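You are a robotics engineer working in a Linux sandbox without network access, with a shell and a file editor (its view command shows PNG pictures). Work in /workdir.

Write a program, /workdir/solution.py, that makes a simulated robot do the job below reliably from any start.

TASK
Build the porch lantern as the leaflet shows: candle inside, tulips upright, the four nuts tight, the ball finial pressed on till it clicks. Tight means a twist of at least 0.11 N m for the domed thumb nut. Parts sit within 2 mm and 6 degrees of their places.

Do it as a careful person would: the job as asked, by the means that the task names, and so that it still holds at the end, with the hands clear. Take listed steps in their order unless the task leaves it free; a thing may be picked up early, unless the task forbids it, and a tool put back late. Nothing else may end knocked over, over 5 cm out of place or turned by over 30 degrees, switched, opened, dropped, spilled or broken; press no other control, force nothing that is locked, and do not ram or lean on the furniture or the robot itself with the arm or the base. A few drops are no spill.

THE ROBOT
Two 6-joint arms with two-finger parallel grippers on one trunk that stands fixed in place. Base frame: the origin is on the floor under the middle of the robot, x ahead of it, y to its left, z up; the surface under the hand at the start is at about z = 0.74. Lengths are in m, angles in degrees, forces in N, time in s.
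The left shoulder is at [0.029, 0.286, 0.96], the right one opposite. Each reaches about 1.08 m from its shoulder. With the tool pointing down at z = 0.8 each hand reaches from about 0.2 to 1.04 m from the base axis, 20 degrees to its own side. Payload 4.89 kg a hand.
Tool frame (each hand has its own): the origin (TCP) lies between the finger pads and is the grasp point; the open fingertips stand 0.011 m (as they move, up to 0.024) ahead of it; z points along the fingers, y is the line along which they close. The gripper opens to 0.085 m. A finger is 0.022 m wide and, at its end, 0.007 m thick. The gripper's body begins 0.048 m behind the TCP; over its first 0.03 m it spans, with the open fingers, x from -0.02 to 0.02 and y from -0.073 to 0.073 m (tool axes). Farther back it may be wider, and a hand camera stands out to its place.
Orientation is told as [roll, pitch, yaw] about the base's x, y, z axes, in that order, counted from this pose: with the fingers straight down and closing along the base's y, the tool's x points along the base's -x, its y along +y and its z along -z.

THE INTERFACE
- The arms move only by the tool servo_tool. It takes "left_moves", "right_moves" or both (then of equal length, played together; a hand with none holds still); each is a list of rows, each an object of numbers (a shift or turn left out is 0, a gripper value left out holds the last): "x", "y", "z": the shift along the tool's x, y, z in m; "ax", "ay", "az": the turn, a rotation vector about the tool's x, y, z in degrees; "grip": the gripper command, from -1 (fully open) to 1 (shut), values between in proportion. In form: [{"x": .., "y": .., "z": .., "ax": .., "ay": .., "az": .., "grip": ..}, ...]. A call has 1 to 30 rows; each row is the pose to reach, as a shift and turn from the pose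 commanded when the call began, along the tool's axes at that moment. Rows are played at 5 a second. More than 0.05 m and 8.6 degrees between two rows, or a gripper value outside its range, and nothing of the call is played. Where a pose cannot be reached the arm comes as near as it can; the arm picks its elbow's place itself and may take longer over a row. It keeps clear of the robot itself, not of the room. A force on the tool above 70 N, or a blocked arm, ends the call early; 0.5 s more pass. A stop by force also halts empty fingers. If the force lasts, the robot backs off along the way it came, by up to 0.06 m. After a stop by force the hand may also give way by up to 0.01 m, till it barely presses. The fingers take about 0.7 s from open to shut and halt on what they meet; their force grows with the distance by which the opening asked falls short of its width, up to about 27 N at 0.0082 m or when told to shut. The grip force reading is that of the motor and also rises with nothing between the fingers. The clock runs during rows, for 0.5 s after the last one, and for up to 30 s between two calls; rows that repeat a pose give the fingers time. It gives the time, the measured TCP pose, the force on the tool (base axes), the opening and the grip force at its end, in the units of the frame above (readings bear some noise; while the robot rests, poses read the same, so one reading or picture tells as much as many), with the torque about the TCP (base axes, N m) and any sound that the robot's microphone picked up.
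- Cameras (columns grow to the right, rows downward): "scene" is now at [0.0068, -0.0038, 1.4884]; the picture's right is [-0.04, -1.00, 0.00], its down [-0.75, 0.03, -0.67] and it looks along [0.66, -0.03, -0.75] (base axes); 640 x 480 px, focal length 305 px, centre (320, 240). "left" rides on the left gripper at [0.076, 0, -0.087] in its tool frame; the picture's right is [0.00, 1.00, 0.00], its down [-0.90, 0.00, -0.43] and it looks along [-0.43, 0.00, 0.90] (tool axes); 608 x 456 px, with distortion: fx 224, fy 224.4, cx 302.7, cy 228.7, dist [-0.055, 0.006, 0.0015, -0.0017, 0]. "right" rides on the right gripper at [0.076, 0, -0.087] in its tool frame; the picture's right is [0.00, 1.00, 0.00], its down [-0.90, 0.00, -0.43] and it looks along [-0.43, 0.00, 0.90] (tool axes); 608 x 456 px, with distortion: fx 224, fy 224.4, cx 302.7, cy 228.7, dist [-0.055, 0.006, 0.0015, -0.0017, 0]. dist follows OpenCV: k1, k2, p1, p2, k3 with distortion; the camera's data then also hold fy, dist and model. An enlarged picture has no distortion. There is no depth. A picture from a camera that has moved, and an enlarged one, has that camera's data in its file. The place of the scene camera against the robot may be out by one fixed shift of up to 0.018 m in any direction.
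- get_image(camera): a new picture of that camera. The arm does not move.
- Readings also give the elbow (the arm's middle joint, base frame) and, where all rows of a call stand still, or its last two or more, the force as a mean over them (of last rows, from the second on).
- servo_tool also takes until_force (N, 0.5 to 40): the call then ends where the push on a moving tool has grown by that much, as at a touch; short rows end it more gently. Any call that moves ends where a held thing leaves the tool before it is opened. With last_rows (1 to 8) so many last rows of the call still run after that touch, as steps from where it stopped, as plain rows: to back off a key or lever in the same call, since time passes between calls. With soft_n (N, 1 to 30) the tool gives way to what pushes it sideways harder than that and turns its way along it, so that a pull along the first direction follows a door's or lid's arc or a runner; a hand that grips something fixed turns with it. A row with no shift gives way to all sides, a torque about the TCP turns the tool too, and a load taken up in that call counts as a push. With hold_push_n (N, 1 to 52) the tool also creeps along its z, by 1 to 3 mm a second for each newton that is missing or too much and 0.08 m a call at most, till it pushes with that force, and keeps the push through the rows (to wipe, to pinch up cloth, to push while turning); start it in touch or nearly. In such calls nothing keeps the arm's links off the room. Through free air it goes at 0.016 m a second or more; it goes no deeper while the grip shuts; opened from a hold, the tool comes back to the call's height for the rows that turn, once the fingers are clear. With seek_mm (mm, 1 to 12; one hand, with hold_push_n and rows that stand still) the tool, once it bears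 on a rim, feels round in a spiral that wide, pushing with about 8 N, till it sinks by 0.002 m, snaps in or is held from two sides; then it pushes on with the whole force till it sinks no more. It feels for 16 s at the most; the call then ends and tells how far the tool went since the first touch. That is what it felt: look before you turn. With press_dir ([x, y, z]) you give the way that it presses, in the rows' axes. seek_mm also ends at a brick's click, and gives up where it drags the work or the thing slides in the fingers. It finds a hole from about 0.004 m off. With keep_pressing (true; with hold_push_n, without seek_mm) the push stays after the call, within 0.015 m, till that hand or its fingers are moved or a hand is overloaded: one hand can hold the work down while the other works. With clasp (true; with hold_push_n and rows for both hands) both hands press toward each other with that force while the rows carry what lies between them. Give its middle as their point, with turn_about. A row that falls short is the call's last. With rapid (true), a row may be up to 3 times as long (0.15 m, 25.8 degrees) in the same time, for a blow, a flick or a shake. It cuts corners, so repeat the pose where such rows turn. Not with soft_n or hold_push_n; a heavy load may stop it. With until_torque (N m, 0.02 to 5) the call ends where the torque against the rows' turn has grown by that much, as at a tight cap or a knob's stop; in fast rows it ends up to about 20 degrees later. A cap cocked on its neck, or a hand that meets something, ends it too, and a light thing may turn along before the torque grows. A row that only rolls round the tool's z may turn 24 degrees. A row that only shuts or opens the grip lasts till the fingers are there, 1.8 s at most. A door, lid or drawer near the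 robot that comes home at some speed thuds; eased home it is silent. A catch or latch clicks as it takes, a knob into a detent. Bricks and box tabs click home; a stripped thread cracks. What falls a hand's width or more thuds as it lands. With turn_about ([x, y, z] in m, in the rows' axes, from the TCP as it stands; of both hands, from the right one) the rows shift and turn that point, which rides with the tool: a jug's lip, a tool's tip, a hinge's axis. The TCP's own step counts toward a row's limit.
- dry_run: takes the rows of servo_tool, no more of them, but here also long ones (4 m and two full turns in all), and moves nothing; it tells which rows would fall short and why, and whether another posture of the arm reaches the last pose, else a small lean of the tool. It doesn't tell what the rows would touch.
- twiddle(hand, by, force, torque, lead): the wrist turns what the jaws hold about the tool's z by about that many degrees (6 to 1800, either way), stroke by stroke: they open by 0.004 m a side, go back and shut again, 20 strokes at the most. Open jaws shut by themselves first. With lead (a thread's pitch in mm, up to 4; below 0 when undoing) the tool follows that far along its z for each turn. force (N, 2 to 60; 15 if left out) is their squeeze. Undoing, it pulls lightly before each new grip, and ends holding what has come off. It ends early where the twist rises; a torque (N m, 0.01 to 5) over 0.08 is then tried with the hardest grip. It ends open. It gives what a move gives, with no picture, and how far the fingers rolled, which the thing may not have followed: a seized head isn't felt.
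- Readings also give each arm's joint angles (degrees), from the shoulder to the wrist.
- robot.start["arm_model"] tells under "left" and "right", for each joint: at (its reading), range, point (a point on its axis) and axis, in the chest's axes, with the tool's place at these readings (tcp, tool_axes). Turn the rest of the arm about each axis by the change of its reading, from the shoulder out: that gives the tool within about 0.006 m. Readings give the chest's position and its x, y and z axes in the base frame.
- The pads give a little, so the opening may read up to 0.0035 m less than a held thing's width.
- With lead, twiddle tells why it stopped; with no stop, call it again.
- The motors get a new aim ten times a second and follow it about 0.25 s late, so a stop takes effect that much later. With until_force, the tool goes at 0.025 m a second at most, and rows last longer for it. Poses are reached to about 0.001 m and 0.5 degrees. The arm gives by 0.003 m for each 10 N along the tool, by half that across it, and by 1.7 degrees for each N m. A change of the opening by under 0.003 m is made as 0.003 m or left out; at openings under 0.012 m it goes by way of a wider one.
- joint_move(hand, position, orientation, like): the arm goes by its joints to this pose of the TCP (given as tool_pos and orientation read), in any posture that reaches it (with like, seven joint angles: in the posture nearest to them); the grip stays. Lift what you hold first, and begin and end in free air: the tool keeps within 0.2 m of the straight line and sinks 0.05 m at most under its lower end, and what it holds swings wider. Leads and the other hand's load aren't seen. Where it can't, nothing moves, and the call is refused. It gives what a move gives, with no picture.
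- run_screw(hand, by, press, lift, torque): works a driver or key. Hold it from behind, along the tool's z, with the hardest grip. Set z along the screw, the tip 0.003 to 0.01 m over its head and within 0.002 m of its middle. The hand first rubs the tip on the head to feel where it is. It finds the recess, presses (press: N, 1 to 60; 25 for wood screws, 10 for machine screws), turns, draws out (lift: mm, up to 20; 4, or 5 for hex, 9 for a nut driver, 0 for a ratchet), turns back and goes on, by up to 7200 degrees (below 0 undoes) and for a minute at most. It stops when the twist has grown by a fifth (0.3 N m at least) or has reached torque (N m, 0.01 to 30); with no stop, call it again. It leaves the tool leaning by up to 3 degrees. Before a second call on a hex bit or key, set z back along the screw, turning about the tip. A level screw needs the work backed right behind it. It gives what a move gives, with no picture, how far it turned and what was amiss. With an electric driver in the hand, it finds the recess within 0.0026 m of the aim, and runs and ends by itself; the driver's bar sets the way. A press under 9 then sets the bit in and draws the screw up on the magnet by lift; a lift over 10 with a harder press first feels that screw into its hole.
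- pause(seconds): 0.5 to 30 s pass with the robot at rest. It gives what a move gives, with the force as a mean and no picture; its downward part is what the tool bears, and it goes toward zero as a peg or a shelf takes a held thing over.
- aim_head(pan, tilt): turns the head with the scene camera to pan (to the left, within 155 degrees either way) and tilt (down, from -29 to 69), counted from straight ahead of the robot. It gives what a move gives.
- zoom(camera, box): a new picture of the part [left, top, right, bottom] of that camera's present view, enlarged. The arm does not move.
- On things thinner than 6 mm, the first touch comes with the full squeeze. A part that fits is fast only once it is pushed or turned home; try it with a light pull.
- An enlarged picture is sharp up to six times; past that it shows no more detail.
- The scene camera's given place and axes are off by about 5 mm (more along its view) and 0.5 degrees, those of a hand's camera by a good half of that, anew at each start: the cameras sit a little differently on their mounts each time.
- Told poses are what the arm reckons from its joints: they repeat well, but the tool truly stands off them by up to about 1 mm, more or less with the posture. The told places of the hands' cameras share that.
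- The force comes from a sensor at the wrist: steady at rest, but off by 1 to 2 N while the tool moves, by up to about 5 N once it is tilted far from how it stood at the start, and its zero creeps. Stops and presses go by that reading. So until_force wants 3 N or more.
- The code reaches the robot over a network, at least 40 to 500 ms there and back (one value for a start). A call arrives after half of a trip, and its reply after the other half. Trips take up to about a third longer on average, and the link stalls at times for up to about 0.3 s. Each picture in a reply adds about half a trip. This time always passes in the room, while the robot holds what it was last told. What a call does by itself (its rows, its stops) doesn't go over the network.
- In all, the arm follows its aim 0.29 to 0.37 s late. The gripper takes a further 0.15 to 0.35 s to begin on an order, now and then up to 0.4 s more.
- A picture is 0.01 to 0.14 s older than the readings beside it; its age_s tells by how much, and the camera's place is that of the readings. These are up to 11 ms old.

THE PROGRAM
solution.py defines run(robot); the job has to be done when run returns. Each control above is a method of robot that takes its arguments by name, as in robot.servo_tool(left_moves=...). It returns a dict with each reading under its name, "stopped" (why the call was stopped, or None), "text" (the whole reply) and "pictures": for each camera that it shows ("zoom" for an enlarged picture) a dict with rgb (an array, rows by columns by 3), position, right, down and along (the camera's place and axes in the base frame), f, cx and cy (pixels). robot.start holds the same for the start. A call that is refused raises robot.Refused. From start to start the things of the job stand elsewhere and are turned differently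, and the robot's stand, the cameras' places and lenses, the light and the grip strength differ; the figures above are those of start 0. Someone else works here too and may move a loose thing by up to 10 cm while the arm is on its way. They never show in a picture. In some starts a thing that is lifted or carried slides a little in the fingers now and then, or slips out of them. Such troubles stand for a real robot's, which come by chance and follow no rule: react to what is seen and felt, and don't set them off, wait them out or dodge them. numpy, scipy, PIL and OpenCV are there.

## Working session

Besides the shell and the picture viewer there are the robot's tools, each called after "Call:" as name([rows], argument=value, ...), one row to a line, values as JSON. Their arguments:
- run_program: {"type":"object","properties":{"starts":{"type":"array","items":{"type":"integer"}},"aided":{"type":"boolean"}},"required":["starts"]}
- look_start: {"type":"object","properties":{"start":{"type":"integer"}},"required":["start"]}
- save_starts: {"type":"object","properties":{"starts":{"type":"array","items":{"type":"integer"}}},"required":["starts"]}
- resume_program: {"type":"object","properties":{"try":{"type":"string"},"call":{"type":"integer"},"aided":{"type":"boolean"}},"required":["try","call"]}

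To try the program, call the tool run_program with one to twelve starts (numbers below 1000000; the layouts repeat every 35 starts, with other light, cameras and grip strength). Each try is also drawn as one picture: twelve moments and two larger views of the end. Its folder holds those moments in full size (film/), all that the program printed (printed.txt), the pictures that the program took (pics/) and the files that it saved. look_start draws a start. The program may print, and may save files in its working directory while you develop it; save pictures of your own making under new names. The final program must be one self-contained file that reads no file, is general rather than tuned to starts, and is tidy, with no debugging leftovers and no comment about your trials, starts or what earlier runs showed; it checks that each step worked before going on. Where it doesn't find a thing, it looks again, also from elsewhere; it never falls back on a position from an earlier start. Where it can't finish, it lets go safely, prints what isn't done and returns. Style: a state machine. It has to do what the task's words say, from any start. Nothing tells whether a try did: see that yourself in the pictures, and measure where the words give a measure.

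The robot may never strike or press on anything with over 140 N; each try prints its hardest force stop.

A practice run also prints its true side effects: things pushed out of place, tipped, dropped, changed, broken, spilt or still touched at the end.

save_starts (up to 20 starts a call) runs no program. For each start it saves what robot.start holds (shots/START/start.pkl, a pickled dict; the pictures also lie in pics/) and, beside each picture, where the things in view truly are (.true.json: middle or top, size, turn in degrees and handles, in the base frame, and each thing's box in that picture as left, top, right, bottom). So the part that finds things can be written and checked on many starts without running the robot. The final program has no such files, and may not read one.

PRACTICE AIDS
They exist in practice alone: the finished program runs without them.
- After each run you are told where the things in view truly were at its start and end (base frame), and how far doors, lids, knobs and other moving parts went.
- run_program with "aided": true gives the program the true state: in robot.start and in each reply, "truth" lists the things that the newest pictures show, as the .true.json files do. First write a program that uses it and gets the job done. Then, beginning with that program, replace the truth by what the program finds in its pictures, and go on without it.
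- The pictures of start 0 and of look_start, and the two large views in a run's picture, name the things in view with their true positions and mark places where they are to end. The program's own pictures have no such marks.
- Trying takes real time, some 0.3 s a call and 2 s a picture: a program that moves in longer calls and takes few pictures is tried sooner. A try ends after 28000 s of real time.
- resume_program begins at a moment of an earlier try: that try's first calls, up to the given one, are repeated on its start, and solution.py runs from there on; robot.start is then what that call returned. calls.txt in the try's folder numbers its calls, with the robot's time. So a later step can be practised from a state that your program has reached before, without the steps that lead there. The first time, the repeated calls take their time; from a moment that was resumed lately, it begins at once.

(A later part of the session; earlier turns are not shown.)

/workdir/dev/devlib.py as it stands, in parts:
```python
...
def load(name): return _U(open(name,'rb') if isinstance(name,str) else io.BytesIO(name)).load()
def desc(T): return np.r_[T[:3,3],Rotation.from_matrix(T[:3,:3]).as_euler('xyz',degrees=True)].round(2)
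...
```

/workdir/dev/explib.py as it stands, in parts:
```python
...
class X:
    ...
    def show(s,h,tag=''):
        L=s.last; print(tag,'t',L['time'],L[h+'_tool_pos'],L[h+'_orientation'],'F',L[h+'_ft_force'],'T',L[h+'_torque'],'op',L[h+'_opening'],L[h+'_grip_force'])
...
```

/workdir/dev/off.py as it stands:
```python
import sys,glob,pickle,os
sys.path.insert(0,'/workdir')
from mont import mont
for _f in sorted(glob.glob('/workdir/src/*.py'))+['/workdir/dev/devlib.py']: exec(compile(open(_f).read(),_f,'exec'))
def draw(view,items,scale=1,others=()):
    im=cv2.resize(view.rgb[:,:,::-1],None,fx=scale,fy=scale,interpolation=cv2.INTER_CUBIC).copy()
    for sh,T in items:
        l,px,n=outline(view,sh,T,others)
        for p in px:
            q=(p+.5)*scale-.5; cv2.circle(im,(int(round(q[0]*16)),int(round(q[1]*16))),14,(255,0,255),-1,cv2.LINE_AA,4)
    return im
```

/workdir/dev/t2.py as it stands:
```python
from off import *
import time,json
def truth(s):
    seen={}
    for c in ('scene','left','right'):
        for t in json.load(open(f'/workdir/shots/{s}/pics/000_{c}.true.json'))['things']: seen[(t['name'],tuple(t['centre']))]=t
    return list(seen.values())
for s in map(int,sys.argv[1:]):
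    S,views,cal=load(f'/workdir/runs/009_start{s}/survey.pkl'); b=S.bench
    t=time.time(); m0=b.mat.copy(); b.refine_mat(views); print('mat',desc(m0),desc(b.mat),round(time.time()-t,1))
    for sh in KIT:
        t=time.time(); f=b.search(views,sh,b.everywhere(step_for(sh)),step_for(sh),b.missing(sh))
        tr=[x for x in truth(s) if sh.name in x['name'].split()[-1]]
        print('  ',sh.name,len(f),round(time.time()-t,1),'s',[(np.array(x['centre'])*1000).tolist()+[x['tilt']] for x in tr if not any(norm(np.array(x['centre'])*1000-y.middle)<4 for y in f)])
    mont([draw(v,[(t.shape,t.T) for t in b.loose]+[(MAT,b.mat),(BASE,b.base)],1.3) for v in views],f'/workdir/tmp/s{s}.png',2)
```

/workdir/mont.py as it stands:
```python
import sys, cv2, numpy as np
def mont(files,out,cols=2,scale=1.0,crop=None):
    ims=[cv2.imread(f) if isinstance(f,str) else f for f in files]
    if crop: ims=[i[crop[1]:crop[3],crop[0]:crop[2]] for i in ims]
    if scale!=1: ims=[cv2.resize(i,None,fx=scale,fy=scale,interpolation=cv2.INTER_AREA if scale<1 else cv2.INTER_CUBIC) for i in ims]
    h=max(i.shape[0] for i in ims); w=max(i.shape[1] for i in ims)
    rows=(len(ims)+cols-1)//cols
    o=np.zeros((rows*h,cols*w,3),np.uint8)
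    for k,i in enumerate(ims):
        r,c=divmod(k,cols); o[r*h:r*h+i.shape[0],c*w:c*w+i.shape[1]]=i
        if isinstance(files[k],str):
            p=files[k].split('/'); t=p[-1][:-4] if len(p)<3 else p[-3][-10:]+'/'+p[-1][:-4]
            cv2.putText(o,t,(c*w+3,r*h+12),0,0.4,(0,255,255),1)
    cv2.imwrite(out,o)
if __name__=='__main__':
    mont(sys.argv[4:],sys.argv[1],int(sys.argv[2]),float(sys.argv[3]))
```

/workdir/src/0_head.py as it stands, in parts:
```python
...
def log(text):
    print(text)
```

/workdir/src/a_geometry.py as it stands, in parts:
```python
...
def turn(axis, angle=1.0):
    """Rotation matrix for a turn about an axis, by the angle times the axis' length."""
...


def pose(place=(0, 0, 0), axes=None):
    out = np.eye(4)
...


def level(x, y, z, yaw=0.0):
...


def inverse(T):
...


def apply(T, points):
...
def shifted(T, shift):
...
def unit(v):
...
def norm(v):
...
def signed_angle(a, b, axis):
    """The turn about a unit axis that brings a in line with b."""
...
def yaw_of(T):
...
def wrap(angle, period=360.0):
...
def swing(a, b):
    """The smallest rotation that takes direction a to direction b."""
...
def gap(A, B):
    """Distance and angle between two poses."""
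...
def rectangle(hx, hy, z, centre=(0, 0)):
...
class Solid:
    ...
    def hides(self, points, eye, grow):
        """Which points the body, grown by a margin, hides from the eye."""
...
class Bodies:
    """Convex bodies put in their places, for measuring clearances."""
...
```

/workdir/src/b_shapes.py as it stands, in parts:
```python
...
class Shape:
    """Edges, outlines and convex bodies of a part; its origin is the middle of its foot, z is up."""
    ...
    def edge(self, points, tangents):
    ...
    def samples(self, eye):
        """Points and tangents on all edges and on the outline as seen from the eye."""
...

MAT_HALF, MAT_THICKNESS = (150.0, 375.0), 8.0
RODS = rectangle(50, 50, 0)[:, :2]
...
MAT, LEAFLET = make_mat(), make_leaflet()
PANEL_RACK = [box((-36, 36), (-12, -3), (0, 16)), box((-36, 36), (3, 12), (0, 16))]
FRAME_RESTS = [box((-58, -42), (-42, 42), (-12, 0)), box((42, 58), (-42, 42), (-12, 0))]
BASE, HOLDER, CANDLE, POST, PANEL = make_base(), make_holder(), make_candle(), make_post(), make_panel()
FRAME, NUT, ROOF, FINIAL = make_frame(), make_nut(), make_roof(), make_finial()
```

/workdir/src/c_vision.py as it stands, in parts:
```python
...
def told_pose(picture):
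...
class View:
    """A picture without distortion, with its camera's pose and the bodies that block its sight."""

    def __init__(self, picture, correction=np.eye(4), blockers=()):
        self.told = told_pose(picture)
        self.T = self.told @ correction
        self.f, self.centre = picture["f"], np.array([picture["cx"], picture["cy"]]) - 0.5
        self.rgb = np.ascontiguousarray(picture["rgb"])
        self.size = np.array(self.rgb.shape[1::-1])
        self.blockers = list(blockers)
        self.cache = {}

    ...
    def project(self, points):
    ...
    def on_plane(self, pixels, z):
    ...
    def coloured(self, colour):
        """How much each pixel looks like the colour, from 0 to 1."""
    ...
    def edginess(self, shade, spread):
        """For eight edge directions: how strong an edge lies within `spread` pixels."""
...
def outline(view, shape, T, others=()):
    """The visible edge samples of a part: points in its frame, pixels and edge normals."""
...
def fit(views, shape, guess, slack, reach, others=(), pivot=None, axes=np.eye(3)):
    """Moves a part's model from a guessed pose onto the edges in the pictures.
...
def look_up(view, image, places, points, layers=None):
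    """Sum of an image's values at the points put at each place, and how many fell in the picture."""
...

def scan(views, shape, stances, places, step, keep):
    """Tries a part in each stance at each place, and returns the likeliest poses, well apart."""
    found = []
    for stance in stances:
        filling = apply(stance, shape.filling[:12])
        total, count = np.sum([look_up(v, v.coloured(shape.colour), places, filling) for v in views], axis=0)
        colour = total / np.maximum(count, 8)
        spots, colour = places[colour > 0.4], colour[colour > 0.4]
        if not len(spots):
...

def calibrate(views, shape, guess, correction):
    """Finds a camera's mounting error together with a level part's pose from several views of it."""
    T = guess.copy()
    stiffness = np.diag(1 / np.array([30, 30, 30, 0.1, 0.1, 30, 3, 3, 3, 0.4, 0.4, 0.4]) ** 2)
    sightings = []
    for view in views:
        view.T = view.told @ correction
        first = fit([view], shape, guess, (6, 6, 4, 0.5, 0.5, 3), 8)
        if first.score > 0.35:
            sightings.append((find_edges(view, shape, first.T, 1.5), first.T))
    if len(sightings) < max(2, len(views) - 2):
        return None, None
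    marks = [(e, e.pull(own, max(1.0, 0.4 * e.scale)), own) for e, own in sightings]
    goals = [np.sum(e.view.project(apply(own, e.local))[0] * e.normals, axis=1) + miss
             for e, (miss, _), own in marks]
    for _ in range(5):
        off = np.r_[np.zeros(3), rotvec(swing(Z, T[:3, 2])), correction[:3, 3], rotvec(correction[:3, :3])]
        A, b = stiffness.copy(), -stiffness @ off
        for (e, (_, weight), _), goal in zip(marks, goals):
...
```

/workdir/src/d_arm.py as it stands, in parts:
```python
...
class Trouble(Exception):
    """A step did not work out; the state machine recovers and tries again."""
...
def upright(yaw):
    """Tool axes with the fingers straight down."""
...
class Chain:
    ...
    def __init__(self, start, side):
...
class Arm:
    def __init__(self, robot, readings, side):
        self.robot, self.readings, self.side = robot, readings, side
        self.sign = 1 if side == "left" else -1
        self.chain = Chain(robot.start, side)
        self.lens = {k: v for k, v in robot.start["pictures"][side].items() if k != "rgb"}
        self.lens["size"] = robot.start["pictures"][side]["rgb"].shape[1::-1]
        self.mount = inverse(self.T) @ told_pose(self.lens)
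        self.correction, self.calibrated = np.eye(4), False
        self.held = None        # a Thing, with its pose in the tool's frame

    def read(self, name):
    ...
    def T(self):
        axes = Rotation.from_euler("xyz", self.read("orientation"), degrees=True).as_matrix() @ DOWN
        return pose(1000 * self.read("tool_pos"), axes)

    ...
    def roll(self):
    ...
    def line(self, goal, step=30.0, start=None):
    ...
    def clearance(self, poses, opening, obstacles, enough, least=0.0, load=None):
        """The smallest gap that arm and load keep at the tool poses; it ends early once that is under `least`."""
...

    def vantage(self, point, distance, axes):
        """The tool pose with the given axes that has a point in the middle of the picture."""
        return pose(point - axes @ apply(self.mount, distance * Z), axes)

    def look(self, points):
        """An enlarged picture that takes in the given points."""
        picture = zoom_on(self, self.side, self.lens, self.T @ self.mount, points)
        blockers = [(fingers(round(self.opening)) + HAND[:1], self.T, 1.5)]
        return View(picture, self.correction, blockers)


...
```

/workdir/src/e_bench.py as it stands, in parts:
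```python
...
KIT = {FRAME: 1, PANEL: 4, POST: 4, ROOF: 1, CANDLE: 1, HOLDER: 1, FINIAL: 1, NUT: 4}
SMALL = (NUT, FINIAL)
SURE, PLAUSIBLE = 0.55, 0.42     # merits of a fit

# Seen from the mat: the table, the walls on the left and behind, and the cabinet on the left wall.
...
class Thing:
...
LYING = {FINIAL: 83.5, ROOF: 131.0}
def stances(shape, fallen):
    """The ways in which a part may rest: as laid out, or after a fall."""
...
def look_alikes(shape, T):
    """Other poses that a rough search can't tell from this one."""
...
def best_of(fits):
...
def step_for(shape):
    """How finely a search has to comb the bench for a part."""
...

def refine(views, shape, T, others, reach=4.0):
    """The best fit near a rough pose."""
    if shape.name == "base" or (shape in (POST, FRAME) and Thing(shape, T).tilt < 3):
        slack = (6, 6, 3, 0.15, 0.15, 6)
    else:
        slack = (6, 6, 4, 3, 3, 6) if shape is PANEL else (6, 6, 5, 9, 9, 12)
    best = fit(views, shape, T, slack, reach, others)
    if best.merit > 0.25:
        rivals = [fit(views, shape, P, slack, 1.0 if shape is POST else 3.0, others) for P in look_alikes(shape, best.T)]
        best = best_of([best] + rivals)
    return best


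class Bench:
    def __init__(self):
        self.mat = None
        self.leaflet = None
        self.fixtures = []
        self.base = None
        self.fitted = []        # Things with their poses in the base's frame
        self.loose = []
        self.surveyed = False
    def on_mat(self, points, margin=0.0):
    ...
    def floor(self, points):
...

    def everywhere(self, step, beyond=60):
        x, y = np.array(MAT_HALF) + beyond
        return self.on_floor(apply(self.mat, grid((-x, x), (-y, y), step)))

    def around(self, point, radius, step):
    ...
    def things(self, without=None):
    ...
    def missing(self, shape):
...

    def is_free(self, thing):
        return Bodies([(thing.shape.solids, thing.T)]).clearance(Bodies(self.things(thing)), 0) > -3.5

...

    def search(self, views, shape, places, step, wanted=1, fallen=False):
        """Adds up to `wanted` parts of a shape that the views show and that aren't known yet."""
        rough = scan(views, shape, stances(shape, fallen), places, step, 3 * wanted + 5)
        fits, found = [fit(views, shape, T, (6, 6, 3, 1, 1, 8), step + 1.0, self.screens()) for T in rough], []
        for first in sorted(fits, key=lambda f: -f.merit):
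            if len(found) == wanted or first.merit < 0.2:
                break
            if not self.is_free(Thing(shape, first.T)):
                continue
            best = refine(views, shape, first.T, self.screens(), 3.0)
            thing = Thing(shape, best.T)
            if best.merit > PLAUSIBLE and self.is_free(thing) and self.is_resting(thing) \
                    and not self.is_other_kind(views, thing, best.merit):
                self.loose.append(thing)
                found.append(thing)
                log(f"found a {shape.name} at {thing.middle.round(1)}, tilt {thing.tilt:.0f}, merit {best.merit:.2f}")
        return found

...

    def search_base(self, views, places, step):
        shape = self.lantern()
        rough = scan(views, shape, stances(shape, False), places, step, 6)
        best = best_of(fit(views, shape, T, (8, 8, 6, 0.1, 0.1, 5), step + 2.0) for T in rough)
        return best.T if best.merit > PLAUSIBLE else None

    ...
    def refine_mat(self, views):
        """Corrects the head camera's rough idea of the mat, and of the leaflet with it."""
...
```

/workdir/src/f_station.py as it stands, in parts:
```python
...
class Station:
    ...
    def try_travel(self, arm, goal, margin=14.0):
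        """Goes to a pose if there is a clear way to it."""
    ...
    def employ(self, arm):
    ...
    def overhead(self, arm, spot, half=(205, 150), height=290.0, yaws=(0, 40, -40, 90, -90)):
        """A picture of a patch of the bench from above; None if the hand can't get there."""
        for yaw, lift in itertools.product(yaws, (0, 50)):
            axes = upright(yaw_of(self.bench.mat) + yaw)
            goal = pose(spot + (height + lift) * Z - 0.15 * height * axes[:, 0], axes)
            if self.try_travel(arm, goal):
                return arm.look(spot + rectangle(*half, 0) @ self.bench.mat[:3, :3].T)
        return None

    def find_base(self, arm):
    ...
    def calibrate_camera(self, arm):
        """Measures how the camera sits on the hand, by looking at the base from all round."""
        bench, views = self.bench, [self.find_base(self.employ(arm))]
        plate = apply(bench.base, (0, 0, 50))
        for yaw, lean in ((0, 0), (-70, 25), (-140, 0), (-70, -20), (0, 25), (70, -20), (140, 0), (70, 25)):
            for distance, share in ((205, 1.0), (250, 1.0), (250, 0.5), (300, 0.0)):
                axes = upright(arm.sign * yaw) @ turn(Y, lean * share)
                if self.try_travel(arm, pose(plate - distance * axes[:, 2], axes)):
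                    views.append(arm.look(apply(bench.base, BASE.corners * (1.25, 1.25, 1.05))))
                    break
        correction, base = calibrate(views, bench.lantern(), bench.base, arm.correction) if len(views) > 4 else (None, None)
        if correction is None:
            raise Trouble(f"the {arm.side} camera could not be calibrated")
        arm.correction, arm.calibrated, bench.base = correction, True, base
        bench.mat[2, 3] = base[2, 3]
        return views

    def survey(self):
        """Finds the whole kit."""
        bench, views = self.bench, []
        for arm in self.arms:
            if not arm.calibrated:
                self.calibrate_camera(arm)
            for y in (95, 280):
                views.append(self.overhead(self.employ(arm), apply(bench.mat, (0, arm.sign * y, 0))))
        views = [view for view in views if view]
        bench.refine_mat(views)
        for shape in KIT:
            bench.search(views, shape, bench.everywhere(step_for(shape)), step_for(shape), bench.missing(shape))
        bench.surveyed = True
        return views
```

View /workdir/tmp/s0.png

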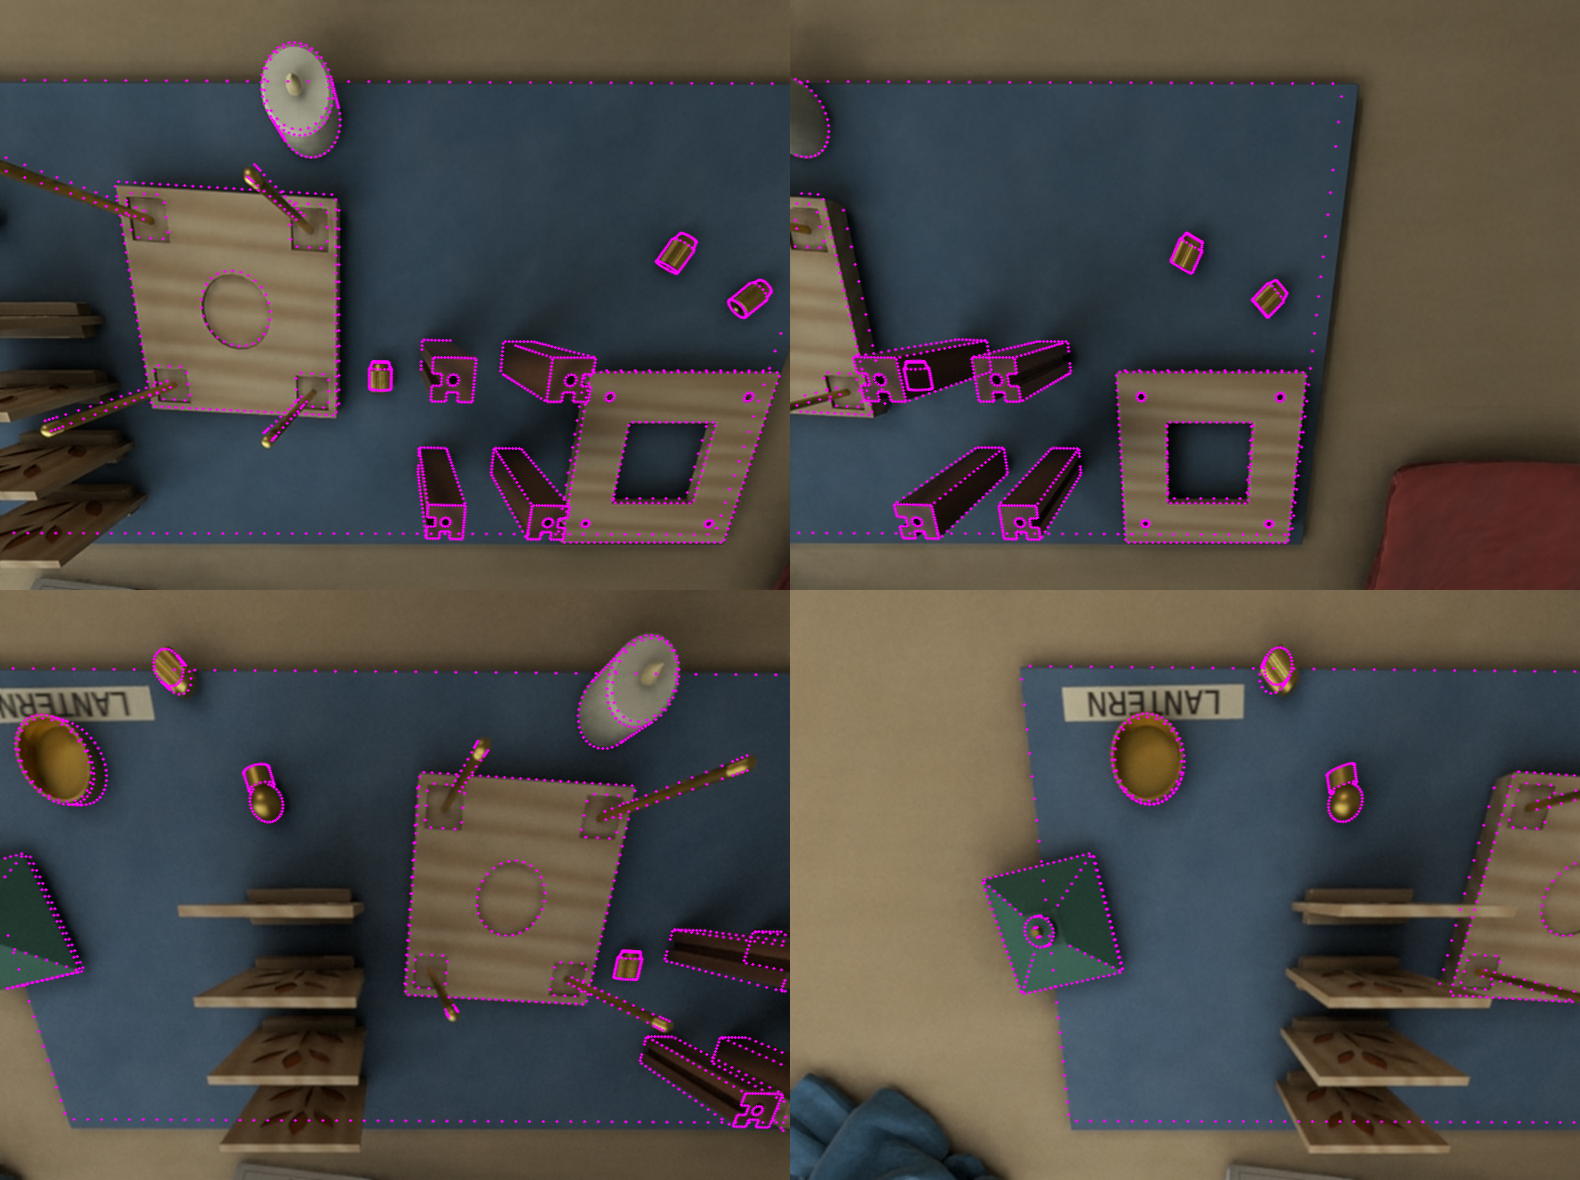

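```bash
cd /workdir/dev && cat > t3.py <<'P'
from off import *
import time
for s in (0,2,4,13,22):
    S,views,cal=load(f'/workdir/runs/009_start{s}/survey.pkl'); b=S.bench; b.refine_mat(views)
    out=[]
    for k,(a,c) in enumerate(zip(rectangle(*MAT_HALF,0),np.roll(rectangle(*MAT_HALF,0),-1,0))):
        sh=Shape('e','blue',0,0.3); sh.line(a,c,6); sh.solids=MAT.solids
        f=fit(views,sh,b.mat,(20,.01,.01,.001,.001,.001) if k%2 else (.01,20,.01,.001,.001,.001),14,axes=b.mat[:3,:3])
        out.append(((inverse(b.mat)@f.T)[:2,3].sum().round(1),round(f.score,2)))
    print(s,out)
S,views,cal=load(f'/workdir/runs/009_start0/survey.pkl'); b=S.bench; b.refine_mat(views)
for x in(620,665,710,755):
    T=level(x,-150,749,90); f=fit(views,PANEL,T,(6,6,3,1,1,8),4); print(desc(f.T),f.score,f.colour,f.count)
t=time.time(); r=scan(views,PANEL,stances(PANEL,False),b.everywhere(3),3,17); print(time.time()-t)
for T in r: print(desc(T))
P
python3 t3.py
```

```text
0 [(np.float64(10.0), 0.84), (np.float64(0.0), 0.77), (np.float64(0.3), 0.66), (np.float64(8.6), 0.67)]
2 [(np.float64(11.4), 0.74), (np.float64(0.0), 0.79), (np.float64(0.2), 0.96), (np.float64(8.8), 0.69)]
4 [(np.float64(0.1), 0.81), (np.float64(-0.0), 0.77), (np.float64(-8.4), 0.87), (np.float64(8.9), 0.6)]
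13 [(np.float64(0.1), 0.71), (np.float64(-0.0), 0.93), (np.float64(-11.0), 0.64), (np.float64(8.7), 0.71)]
22 [(np.float64(6.9), 0.79), (np.float64(-0.0), 0.89), (np.float64(0.0), 0.94), (np.float64(8.7), 0.66)]
[ 620.07 -150.1   749.87   -0.58   -0.04   89.7 ] 0.7873602016507377 0.9942533373832703 253
[ 664.81 -149.66  749.65   -0.37   -0.11   89.8 ] 0.7013998087510157 0.9243775606155396 274
[ 709.99 -149.89  749.02   -0.37    0.16   89.55] 0.7485314430735625 0.8434070944786072 323
[ 757.81 -150.73  751.82   -2.63    0.36   89.81] 0.7243170949661684 0.8115673065185547 334
10.644667148590088
[803.01 196.9  741.25   0.     0.    90.  ]
[802.42   1.9  741.25   0.     0.    90.  ]
[803.06 211.9  741.25   0.     0.    90.  ]
[802.45  13.9  741.25   0.     0.    90.  ]
[802.52  34.9  741.25   0.     0.    90.  ]
[802.97 181.9  741.25   0.     0.    90.  ]
[803.09 223.9  741.25   0.     0.    90.  ]
[802.55  46.9  741.25   0.     0.    90.  ]
[803.14 238.9  741.25   0.     0.    90.  ]
[802.59  58.9  741.25   0.     0.    90.  ]
[802.38 -10.1  741.25   0.     0.    90.  ]
[802.63  70.9  741.25   0.     0.    90.  ]
[802.69  91.9  741.25   0.     0.    90.  ]
[803.19 253.9  741.25   0.     0.    90.  ]
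[802.76 115.9  741.25   0.     0.    90.  ]
[802.73 103.9  741.25   0.     0.    90.  ]
[802.91 163.9  741.25   0.     0.    90.  ]
```

```bash
cd /workdir && python3 - <<'P'
s=open('src/b_shapes.py').read()
s=s.replace("MAT_HALF, MAT_THICKNESS = (150.0, 375.0), 8.0","MAT_HALF, MAT_THICKNESS = (154.5, 380.0), 8.0")
open('src/b_shapes.py','w').write(s)

s=open('src/c_vision.py').read()
a=s.index('def scan('); b=s.index('def calibrate(')
s=s[:a]+'''def edge_layers(along):
    return np.round(np.arctan2(along[:, 0], -along[:, 1]) * 8 / np.pi).astype(int) % 8


def spread_for(view, step, depth):
    return int(np.clip(round(0.7 * step * view.f / depth), 2, 14))


def likeness(views, shape, T, step, others):
    """How well the pictures bear out all visible edges of a part that is within a step of its place."""
    values = []
    for view in views:
        local, pixels, normals = outline(view, shape, T, others)
        if len(local):
            layers = view.edginess(shape.shade, spread_for(view, step, norm(view.eye - T[:3, 3])))
            u, v = np.round(pixels).astype(int).T
            values.append(layers[edge_layers(np.c_[normals[:, 1], -normals[:, 0]]), v, u])
    values = np.concatenate(values) if values else np.zeros(0)
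    return float(values.sum() / max(len(values), 25))


def scan(views, shape, stances, places, step, keep, others=()):
    """Tries a part in each stance at each place, and returns the likeliest poses, well apart."""
    found = []
    for stance in stances:
        filling = apply(stance, shape.filling[:12])
        total, count = np.sum([look_up(v, v.coloured(shape.colour), places, filling) for v in views], axis=0)
        colour = total / np.maximum(count, 8)
        spots, colour = places[colour > 0.35], np.minimum(1, colour[colour > 0.35] / 0.7)
        if not len(spots):
            continue
        eye = apply(inverse(stance), (1, 1, 5000))
        points, tangents = shape.samples(eye)
        tangents = tangents @ stance[:3, :3].T
        seen = ~np.any([solid.hides(points, eye, -0.15) for solid in shape.solids], axis=0)
        seen &= np.abs(tangents[:, 2]) < 0.95
        pick = np.flatnonzero(seen)[np.linspace(0, seen.sum() - 1, min(seen.sum(), 48)).astype(int)]
        points, tangents = apply(stance, points[pick]), tangents[pick]
        total, count = np.zeros(len(spots)), np.zeros(len(spots))
        for view in views:
            middle = spots.mean(axis=0) if len(places) < 2000 else view.on_plane(view.size / 2, spots[0, 2])
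            pixels, depth = view.project(points + middle)
            layers = edge_layers(view.project(points + middle + tangents)[0] - pixels)
            edges = view.edginess(shape.shade, spread_for(view, step, np.median(depth)))
            part, number = look_up(view, edges, spots, points, layers)
            total, count = total + part, count + number
        score = total / np.maximum(count, 0.8 * len(points)) * colour
        for _ in range(3 * keep):
            best = int(np.argmax(score))
            if score[best] < 0.15:
                break
            found.append((score[best], colour[best], shifted(stance, spots[best])))
            score[np.linalg.norm(spots - spots[best], axis=1) < 3 * step] = 0
    found = sorted(found, key=lambda item: -item[0])[:12 * keep]
    poses = []
    for _, _, T in sorted(found, key=lambda item: -item[1] * likeness(views, shape, item[2], step, others)):
        near = [P for P in poses if norm(apply(P, shape.middle) - apply(T, shape.middle)) < 3 * step]
        if len(near) < 3 and all(gap(P, T)[1] > 35 for P in near):
            poses.append(T)
            if len(poses) == keep:
                break
    return poses


'''+s[b:]
s=s.replace('''    def __init__(self, picture, correction=np.eye(4), blockers=()):
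        self.told = told_pose(picture)
''','''    def __init__(self, picture, correction=np.eye(4), offset=np.zeros(3), blockers=()):
        self.told = shifted(told_pose(picture), offset)
''')
open('src/c_vision.py','w').write(s)

s=open('src/d_arm.py').read()
s=s.replace('''        self.mount = inverse(self.T) @ told_pose(self.lens)
''','''        self.offset = np.zeros(3)       # brings this arm's reckoning in line with the other's
        self.mount = inverse(self.T) @ told_pose(self.lens)
''')
s=s.replace('''return pose(1000 * self.read("tool_pos"), axes)''','''return pose(1000 * self.read("tool_pos") + self.offset, axes)''')
s=s.replace("return View(picture, self.correction, blockers)","return View(picture, self.correction, self.offset, blockers)")
s=s.replace('''    def vantage(self''','''    def leaning(self, point, axes, angle):
        """The axes tipped so that the wrist comes nearer to the shoulder, for a longer reach."""
        return turn(unit(np.cross(Z, self.chain.points[0] - point)), angle) @ axes

    def vantage(self''')
open('src/d_arm.py','w').write(s)

s=open('src/e_bench.py').read()
s=s.replace('''    def everywhere(self, step, beyond=60):
        x, y = np.array(MAT_HALF) + beyond
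''','''    def everywhere(self, step, beyond=80):
        x, y = np.array(MAT_HALF) + beyond
''')
a=s.index('    def search(self'); b=s.index('    def search_base(')
s=s[:a]+'''    def sightings(self, views, shape, places, step, wanted, fallen, without=None):
        """Fits of a shape that could be real parts and aren't known yet, the best first."""
        screens = self.screens(without)
        rough = scan(views, shape, stances(shape, fallen), places, step, 3 * wanted + 4, screens)
        fits = [fit(views, shape, T, (6, 6, 3, 1, 1, 8), step + 1.0, screens) for T in rough]
        fits = [f for f in sorted(fits, key=lambda f: -f.merit) if f.merit > 0.2 and self.is_free(shape, f.T, without)]
        fits = [refine(views, shape, f.T, screens, 3.0) for f in fits[:2 * wanted + 2]]
        fits = [f for f in fits if f.merit > PLAUSIBLE and self.is_resting(shape, f.T, fallen)]
        return sorted(fits, key=lambda f: -f.merit)

    def search(self, views, shape, places, step, wanted=1, fallen=False):
        """Adds up to `wanted` parts of a shape that the views show."""
        found = []
        for best in self.sightings(views, shape, places, step, wanted, fallen) if wanted else []:
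            if len(found) < wanted and self.is_free(shape, best.T) and not self.is_other_kind(views, shape, best):
                found.append(self.add(shape, best.T))
                log(f"found a {shape.name} at {found[-1].middle.round(1)}, tilt {found[-1].tilt:.0f}, merit {best.merit:.2f}")
        return found

    def add(self, shape, T):
        thing = Thing(shape, T)
        self.loose.append(thing)
        if not self.surveyed and shape in STANDS:
            self.fixtures.append((STANDS[shape], T))
        return thing

    def is_other_kind(self, views, shape, best):
        """Nuts and the finial are alike from afar."""
        other = {NUT: FINIAL, FINIAL: NUT}.get(shape)
        if other is None or not self.missing(other):
            return False
        rivals = self.sightings(views, other, self.around(apply(best.T, shape.middle), 10, 2), 2, 1, False)
        return best_of(rivals).merit > best.merit + 0.03

'''+s[b:]
a=s.index('    def is_free(self'); b=s.index('    def sightings(')
s=s[:a]+'''    def is_free(self, shape, T, without=None):
        others = [(solids, P) for solids, P in self.things(without) if solids not in STANDS.values()]
        return not others or Bodies([(shape.solids, T)]).clearance(Bodies(others), 0) > -3.5

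    def is_resting(self, shape, T, fallen):
        thing = Thing(shape, T)
        if shape in SMALL and not (thing.tilt < 12 or abs(thing.tilt - 90) < 30 or fallen):
            return False
        height = thing.bottom - self.floor(thing.middle)
        return -4 - MAT_THICKNESS * (thing.tilt > 5) < height < (16 if shape is FRAME or fallen else 11)

'''+s[b:]
s=s.replace('''SMALL = (NUT, FINIAL)
''','''SMALL = (NUT, FINIAL)
STANDS = {PANEL: PANEL_RACK, FRAME: FRAME_RESTS}
''')
open('src/e_bench.py','w').write(s)

s=open('src/f_station.py').read()
s=s.replace('''        for yaw, lift in itertools.product(yaws, (0, 50)):
            axes = upright(yaw_of(self.bench.mat) + yaw)
            goal = pose(spot + (height + lift) * Z - 0.15 * height * axes[:, 0], axes)
            if self.try_travel(arm, goal):
''','''        for lean, yaw in itertools.product((0, 15, 30), yaws):
            axes = arm.leaning(spot, upright(yaw_of(self.bench.mat) + yaw), lean)
            if self.try_travel(arm, pose(spot - axes @ (0.15 * height, 0, height), axes)):
''')
a=s.index('        for yaw, lean in ((0, 0), (-70, 25)'); b=s.index('    def survey(')
s=s[:a]+'''        for yaw, tilt in ((0, 0), (-70, 25), (-140, 0), (-70, -20), (0, 25), (70, -20), (140, 0), (70, 25)):
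            for share, lean, distance in itertools.product((1, 0), (0, 15, 30), (205, 250)):
                axes = arm.leaning(plate, upright(arm.sign * yaw) @ turn(Y, tilt * share), lean)
                if self.try_travel(arm, pose(plate - distance * axes[:, 2], axes)):
                    views.append(arm.look(apply(bench.base, BASE.corners * (1.25, 1.25, 1.05))))
                    break
        correction, base = calibrate(views, BASE, bench.base, arm.correction)
        if correction is None:
            raise Trouble(f"the {arm.side} camera could not be calibrated")
        arm.correction, arm.calibrated = correction, True
        if known is not None and gap(known, base)[0] < 5:
            arm.offset = known[:3, 3] - base[:3, 3]
        bench.base = level(*(base[:3, 3] + arm.offset), yaw_of(base))
        bench.mat[2, 3] = bench.base[2, 3]

'''+s[b:]
s=s.replace('''        bench, views = self.bench, [self.find_base(self.employ(arm))]
''','''        bench, known = self.bench, self.bench.base if self.other(arm).calibrated else None
        views = [self.find_base(self.employ(arm))]
''')
s=s.replace('''            for y in (95, 280):
                views.append(self.overhead(self.employ(arm), apply(bench.mat, (0, arm.sign * y, 0))))
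''','''            for x, y in ((35, 95), (-25, 280)):
                views.append(self.overhead(self.employ(arm), apply(bench.mat, (x, arm.sign * y, 0)), (235, 150)))
''')
s=s.replace('''            bench.search(views, shape, bench.everywhere(step_for(shape)), step_for(shape), bench.missing(shape))
''','''            places = bench.everywhere(step_for(shape), -15 if shape in (FRAME, PANEL, POST) else 80)
            bench.search(views, shape, places, step_for(shape), bench.missing(shape))
''')
open('src/f_station.py','w').write(s)
s=open('src/c_vision.py').read()
s=s.replace("if len(sightings) < max(2, len(views) - 2):","if len(sightings) < max(5, len(views) - 2):")
open('src/c_vision.py','w').write(s)
P
cd dev; sed -i 's/b.everywhere(step_for(sh))/b.everywhere(step_for(sh),-15 if sh in (FRAME,PANEL,POST) else 80)/' t2.py; (python3 t2.py 0 2 4 > ../tmp/o1.txt &  python3 t2.py 13 22 > ../tmp/o2.txt; wait); cat ../tmp/o1.txt ../tmp/o2.txt | sed 's/found a //'
```

```text
mat [646.4    6.4  749.29   0.    -0.    -0.  ] [644.86  10.54 749.19  -0.     0.    -0.17] 1.6
frame at [720.9 305.1 766.9], tilt 0, merit 0.82
   frame 1 4.4 s []
panel at [ 619.5 -150.1  808. ], tilt 1, merit 0.79
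panel at [ 709.6 -149.7  807. ], tilt 0, merit 0.75
panel at [ 664.4 -149.8  807.7], tilt 0, merit 0.70
panel at [ 754.3 -150.2  804.2], tilt 1, merit 0.68
   panel 4 8.6 s []
post at [646.  190.1 809.6], tilt 0, merit 0.79
post at [726.  190.1 808.9], tilt 1, merit 0.74
post at [645.6 130.3 808.9], tilt 1, merit 0.70
post at [725.5 130.  809.1], tilt 1, merit 0.68
   post 4 4.2 s []
roof at [ 633.1 -362.3  779.3], tilt 0, merit 0.72
   roof 1 2.8 s []
candle at [508.   47.8 780.7], tilt 1, merit 0.68
   candle 1 1.5 s []
holder at [ 537.  -293.9  757.3], tilt 8, merit 0.71
   holder 1 1.7 s []
finial at [ 554.2 -168.9  758.9], tilt 84, merit 0.85
   finial 1 6.0 s []
nut at [606.7 345.4 757.4], tilt 85, merit 0.81
nut at [579.8 288.4 756.7], tilt 82, merit 0.76
nut at [ 494.7 -214.6  757.1], tilt 93, merit 0.74
   nut 3 4.8 s [[657.0, 90.0, 756.0, 90]]
mat [437.79 -30.51 749.44  -0.    -0.    -0.04] [442.35 -42.29 749.44  -0.     0.    -0.45] 1.6
frame at [519.9 252.3 765.8], tilt 0, merit 0.79
   frame 1 4.4 s []
panel at [ 418.5 -203.5  808.3], tilt 2, merit 0.84
panel at [ 461.4 -203.6  808.6], tilt 0, merit 0.82
panel at [ 506.6 -203.7  807.4], tilt 0, merit 0.81
panel at [ 551.2 -204.4  805.8], tilt 1, merit 0.80
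   panel 4 8.0 s []
post at [444.1 138.  809.8], tilt 0, merit 0.81
post at [524.1  77.  808.5], tilt 0, merit 0.78
post at [443.9  77.6 809.1], tilt 0, merit 0.76
post at [524.5 137.3 809.1], tilt 0, merit 0.76
   post 4 4.5 s []
roof at [ 580.  -362.7  780.8], tilt 0, merit 0.75
   roof 1 3.0 s []
candle at [ 289.6 -243.1  782.2], tilt 0, merit 0.77
   candle 1 1.4 s []
holder at [ 398.8 -377.1  760.5], tilt 7, merit 0.79
   holder 1 2.2 s []
finial at [573.1 -78.2 758.8], tilt 72, merit 0.81
   finial 1 6.4 s []
nut at [614.4 213.2 746.5], tilt 92, merit 0.78
nut at [295.5 273.  757.4], tilt 96, merit 0.78
nut at [312.8 195.4 757.5], tilt 96, merit 0.75
nut at [389.3  71.1 755.6], tilt 82, merit 0.74
   nut 4 5.4 s []
mat [499.   -17.74 749.39  -0.    -0.     0.47] [487.82 -23.77 749.31  -0.     0.     0.09] 1.7
frame at [562.6 270.5 767.1], tilt 0, merit 0.82
   frame 1 4.5 s []
panel at [ 508.1 -184.   808.1], tilt 0, merit 0.82
panel at [ 463.  -184.   808.4], tilt 0, merit 0.81
panel at [ 553.8 -182.9  806.5], tilt 0, merit 0.78
panel at [ 598.4 -183.1  805. ], tilt 1, merit 0.78
   panel 4 7.7 s []
post at [488.5 155.3 810.1], tilt 0, merit 0.76
post at [568.1 155.8 810.7], tilt 0, merit 0.71
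post at [567.8  96.1 810.3], tilt 1, merit 0.70
post at [487.7  95.5 810.2], tilt 1, merit 0.67
   post 4 3.1 s []
roof at [ 564.6 -346.4  780.5], tilt 0, merit 0.76
   roof 1 2.9 s []
candle at [ 380.6 -282.2  781.8], tilt 0, merit 0.76
   candle 1 1.0 s []
holder at [ 656.2 -381.   753. ], tilt 17, merit 0.83
   holder 1 2.0 s []
finial at [434.1 -96.9 760.7], tilt 76, merit 0.71
   finial 1 5.6 s []
nut at [388.5 287.8 757.5], tilt 83, merit 0.80
nut at [426.7 203.7 757.9], tilt 92, merit 0.79
nut at [614.1  62.2 757.8], tilt 95, merit 0.71
nut at [382.7  47.6 758.4], tilt 85, merit 0.68
   nut 4 4.8 s []
mat [394.87 -47.6  749.29  -0.    -0.    -0.55] [393.69 -49.72 749.25  -0.     0.    -0.77] 1.5
frame at [472.9 244.8 766. ], tilt 0, merit 0.75
   frame 1 4.4 s []
panel at [ 457.5 -211.2  806.5], tilt 1, merit 0.81
panel at [ 367.6 -210.4  807.4], tilt 1, merit 0.79
panel at [ 412.2 -210.8  806.8], tilt 0, merit 0.77
panel at [ 502.  -212.1  804.1], tilt 1, merit 0.70
   panel 4 8.1 s []
post at [476.1  69.5 807.9], tilt 0, merit 0.77
post at [396.7 130.8 809.6], tilt 0, merit 0.77
post at [477.1 129.8 808.5], tilt 0, merit 0.76
post at [396.1  70.4 807.8], tilt 0, merit 0.72
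   post 4 4.6 s []
roof at [ 533.2 -424.9  779. ], tilt 0, merit 0.81
   roof 1 2.9 s []
   candle 0 1.5 s [[278.0, -267.0, 780.0, 0]]
holder at [ 401.3 -434.1  756.9], tilt 23, merit 0.83
   holder 1 2.1 s []
finial at [ 273.1 -133.6  757.6], tilt 79, merit 0.81
   finial 1 6.2 s []
nut at [246.8 202.7 758. ], tilt 91, merit 0.79
nut at [343.2 186.4 757. ], tilt 93, merit 0.76
nut at [280.5  38.1 755.3], tilt 94, merit 0.73
   nut 3 5.3 s []
mat [593.76 -49.61 749.14  -0.    -0.    -0.72] [594.24 -39.   749.03  -0.    -0.     0.01] 1.7
frame at [669.5 253.7 766.6], tilt 0, merit 0.83
   frame 1 4.3 s []
panel at [ 569.7 -198.8  807.4], tilt 0, merit 0.79
panel at [ 659.5 -198.9  808.4], tilt 0, merit 0.78
panel at [ 614.4 -199.1  808.8], tilt 0, merit 0.76
panel at [ 703.8 -199.2  805.7], tilt 1, merit 0.68
   panel 4 8.4 s []
post at [594.7 138.8 810. ], tilt 0, merit 0.81
post at [674.2  79.1 810.4], tilt 0, merit 0.79
post at [674.8 139.  809.4], tilt 0, merit 0.77
post at [594.7  79.4 810.1], tilt 0, merit 0.76
   post 4 3.7 s []
roof at [ 757.6 -361.1  778.4], tilt 13, merit 0.80
   roof 1 3.0 s []
candle at [422.1  25.5 779.4], tilt 14, merit 0.65
   candle 1 1.4 s [[420.0, 26.0, 776.0, 18]]
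holder at [ 495.8 -328.4  756.8], tilt 4, merit 0.75
   holder 1 1.7 s []
finial at [ 498.3 -227.6  758.8], tilt 82, merit 0.90
   finial 1 4.9 s []
nut at [548.6 134.4 757.8], tilt 88, merit 0.80
nut at [668.5  16.3 759.1], tilt 90, merit 0.79
nut at [457.5 269.1 757.3], tilt 96, merit 0.77
nut at [ 538.6 -243.5  756.5], tilt 83, merit 0.75
   nut 4 4.4 s []
```

```bash
cd /workdir && python3 - <<'P'
s=open('src/e_bench.py').read()
a=s.index('def refine(views'); b=s.index('class Bench:')
s=s[:a]+'''def unspun(shape, T):
    """A round part's pose with its y axis level."""
    if shape.spin or abs(T[2, 2]) > 0.9999:
        return T
    across = unit(np.cross(Z, T[:3, 2]))
    return pose(T[:3, 3], np.column_stack([np.cross(across, T[:3, 2]), across, T[:3, 2]]))


'''+s[b:]
s=s.replace('''    def sightings(self''','''    def settled(self, shape, T):
        """The nearest pose in which the part rests squarely on the bench; None on the mat's edge."""
        thing = Thing(shape, T)
        tilt = min((0.0, LYING.get(shape, 90.0), 180.0), key=lambda t: abs(t - thing.tilt))
        heading = np.degrees(np.arctan2(T[1, 2], T[0, 2]))
        axes = swing(T[:3, 2], turn(Z, heading) @ turn(Y, tilt) @ Z) @ T[:3, :3]
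        if shape.spin and 0 < tilt < 180:
            axes = axes @ turn(Z, wrap(signed_angle(axes[:, 1], np.cross(Z, axes[:, 2]), axes[:, 2]), 90))
        rested = Thing(shape, pose(thing.middle - axes @ shape.middle, axes))
        corners = apply(rested.T, shape.corners)
        feet = corners[corners[:, 2] < rested.bottom + 1.5]
        if self.on_mat(thing.middle, 0.3 * shape.radius) or not self.on_mat(feet, -3).any():
            lift = 12.0 if shape is FRAME and thing.bottom - self.floor(thing.middle) > 6 else 0.0
            return shifted(rested.T, (self.floor(thing.middle) + lift - rested.bottom) * Z)
        return None

    def refine(self, views, shape, T, others, reach=3.0, doubt=True):
        """The best fit near a rough pose; resting squarely is likelier than leaning on something."""
        def attempt(guess, reach):
            free = fit(views, shape, guess, (6, 6, 4, 3, 3, 6) if shape.radius > 55 else (6, 6, 5, 9, 9, 12), reach, others)
            rests = [self.settled(shape, P) for P in (guess, free.T)]
            flat = best_of(fit(views, shape, P, (6, 6, 0.15, 0.1, 0.1, 10), reach, others) for P in rests if P is not None)
            return flat if flat.T is not None and flat.merit > free.merit - 0.08 else free

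        best = attempt(T, reach)
        if doubt and best.merit > 0.25:
            best = best_of([best] + [attempt(P, 1.0 if shape is POST else 3.0) for P in look_alikes(shape, best.T)])
        best.T = unspun(shape, best.T)
        return best

    def sightings(self''')
s=s.replace('''        rough = scan(views, shape, stances(shape, fallen), places, step, 3 * wanted + 4, screens)
        fits = [fit(views, shape, T, (6, 6, 3, 1, 1, 8), step + 1.0, screens) for T in rough]
        fits = [f for f in sorted(fits, key=lambda f: -f.merit) if f.merit > 0.2 and self.is_free(shape, f.T, without)]
        fits = [refine(views, shape, f.T, screens, 3.0) for f in fits[:2 * wanted + 2]]
        fits = [f for f in fits if f.merit > PLAUSIBLE and self.is_resting(shape, f.T, fallen)]
        return sorted(fits, key=lambda f: -f.merit)
''','''        for solids, T in self.things(without):
            for solid in solids:
                places = places[solid.distance(apply(inverse(T), places + 8 * Z)) > -1] if solids not in STANDS.values() else places
        rough = scan(views, shape, stances(shape, fallen), places, step, 3 * wanted + 4, screens)
        fits = [fit(views, shape, T, (6, 6, 3, 1, 1, 8), step + 1.0, screens) for T in rough]
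        fits = [f for f in sorted(fits, key=lambda f: -f.merit) if f.merit > 0.2 and self.is_free(shape, f.T, without)]
        good = []
        for first in fits:
            near = [f for f in good if norm(apply(f.T, shape.middle) - apply(first.T, shape.middle)) < 9]
            if len(good) < 2 * wanted + 2 and len(near) < 2 and all(gap(f.T, first.T)[1] > 20 for f in near):
                good.append(self.refine(views, shape, first.T, screens))
        good = [f for f in good if f.merit > PLAUSIBLE and self.is_resting(shape, f.T, fallen)]
        return sorted(good, key=lambda f: -f.merit)
''')
open('src/e_bench.py','w').write(s)
P
cd dev; (python3 t2.py 0 2 4 > ../tmp/o1.txt &  python3 t2.py 13 22 > ../tmp/o2.txt; wait); cat ../tmp/o1.txt ../tmp/o2.txt | sed 's/found a //' | grep -v -E '^(post|panel|frame|mat)'
```

```text
   frame 1 5.8 s []
   panel 4 10.9 s []
   post 4 8.3 s []
roof at [ 633.1 -362.3  779.5], tilt 0, merit 0.72
   roof 1 3.3 s []
candle at [507.9  47.8 780.3], tilt 0, merit 0.68
   candle 1 3.4 s []
holder at [ 537.4 -293.1  758. ], tilt 0, merit 0.65
   holder 1 3.1 s []
finial at [ 554.3 -168.9  758.9], tilt 84, merit 0.81
   finial 1 7.7 s []
nut at [606.7 345.5 757.3], tilt 90, merit 0.79
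nut at [580.1 288.  757.3], tilt 90, merit 0.76
nut at [ 494.7 -214.5  757.2], tilt 90, merit 0.75
nut at [657.8  89.3 757.3], tilt 90, merit 0.70
   nut 4 8.6 s []
   frame 1 5.9 s []
   panel 4 9.9 s [[417.0, -202.0, 807.0, 0]]
   post 4 7.8 s []
roof at [ 580.  -362.7  780.8], tilt 0, merit 0.75
   roof 1 3.1 s []
candle at [ 289.6 -243.1  782.2], tilt 0, merit 0.77
   candle 1 2.7 s []
holder at [ 398.8 -377.1  760.5], tilt 7, merit 0.79
   holder 1 3.7 s []
finial at [573.1 -78.2 758.8], tilt 72, merit 0.81
   finial 1 10.6 s []
nut at [295.5 273.  757.5], tilt 90, merit 0.75
nut at [312.7 195.5 757.5], tilt 90, merit 0.74
nut at [612.9 212.6 749.4], tilt 90, merit 0.71
nut at [389.4  71.5 757.5], tilt 90, merit 0.68
   nut 4 10.0 s []
   frame 1 5.4 s []
   panel 4 8.7 s []
   post 4 7.8 s []
roof at [ 564.7 -346.5  780.3], tilt 0, merit 0.76
   roof 1 5.6 s []
candle at [ 380.3 -282.5  780.4], tilt 0, merit 0.75
   candle 1 3.2 s []
holder at [ 656.4 -381.2  752.6], tilt 17, merit 0.84
   holder 1 2.4 s []
finial at [434.1 -96.9 760.7], tilt 76, merit 0.71
   finial 1 9.0 s []
nut at [426.6 203.7 757.4], tilt 90, merit 0.77
nut at [388.7 287.8 757.3], tilt 90, merit 0.75
nut at [614.   62.2 757.5], tilt 90, merit 0.70
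nut at [382.5  47.4 757.5], tilt 90, merit 0.66
   nut 4 8.0 s []
   frame 1 6.3 s []
   panel 4 10.9 s []
   post 4 9.1 s []
roof at [ 533.2 -424.9  779. ], tilt 0, merit 0.81
   roof 1 3.8 s []
   candle 0 2.9 s [[278.0, -267.0, 780.0, 0]]
holder at [ 401.3 -434.1  756.9], tilt 23, merit 0.83
   holder 1 2.7 s []
finial at [ 273.5 -133.5  758.7], tilt 83, merit 0.74
   finial 1 9.7 s []
nut at [246.7 202.8 757.4], tilt 90, merit 0.77
nut at [343.3 186.3 757.4], tilt 90, merit 0.75
nut at [222.7 -16.4 743.8], tilt 81, merit 0.74
nut at [281.2  38.1 757.1], tilt 90, merit 0.66
   nut 4 7.1 s []
   frame 1 5.4 s []
   panel 4 10.7 s []
   post 4 7.6 s []
roof at [ 757.6 -361.1  778.4], tilt 13, merit 0.80
   roof 1 3.3 s []
candle at [422.1  25.5 779.4], tilt 14, merit 0.65
   candle 1 3.3 s [[420.0, 26.0, 776.0, 18]]
holder at [ 496.1 -327.9  757.8], tilt 0, merit 0.69
   holder 1 3.5 s []
finial at [ 498.3 -227.6  758.8], tilt 83, merit 0.87
   finial 1 8.2 s []
nut at [548.7 134.4 757.2], tilt 90, merit 0.79
nut at [457.4 269.2 757.1], tilt 90, merit 0.77
nut at [668.8  16.2 757.3], tilt 90, merit 0.74
nut at [ 538.8 -243.4  757.1], tilt 90, merit 0.71
   nut 4 9.0 s []
```

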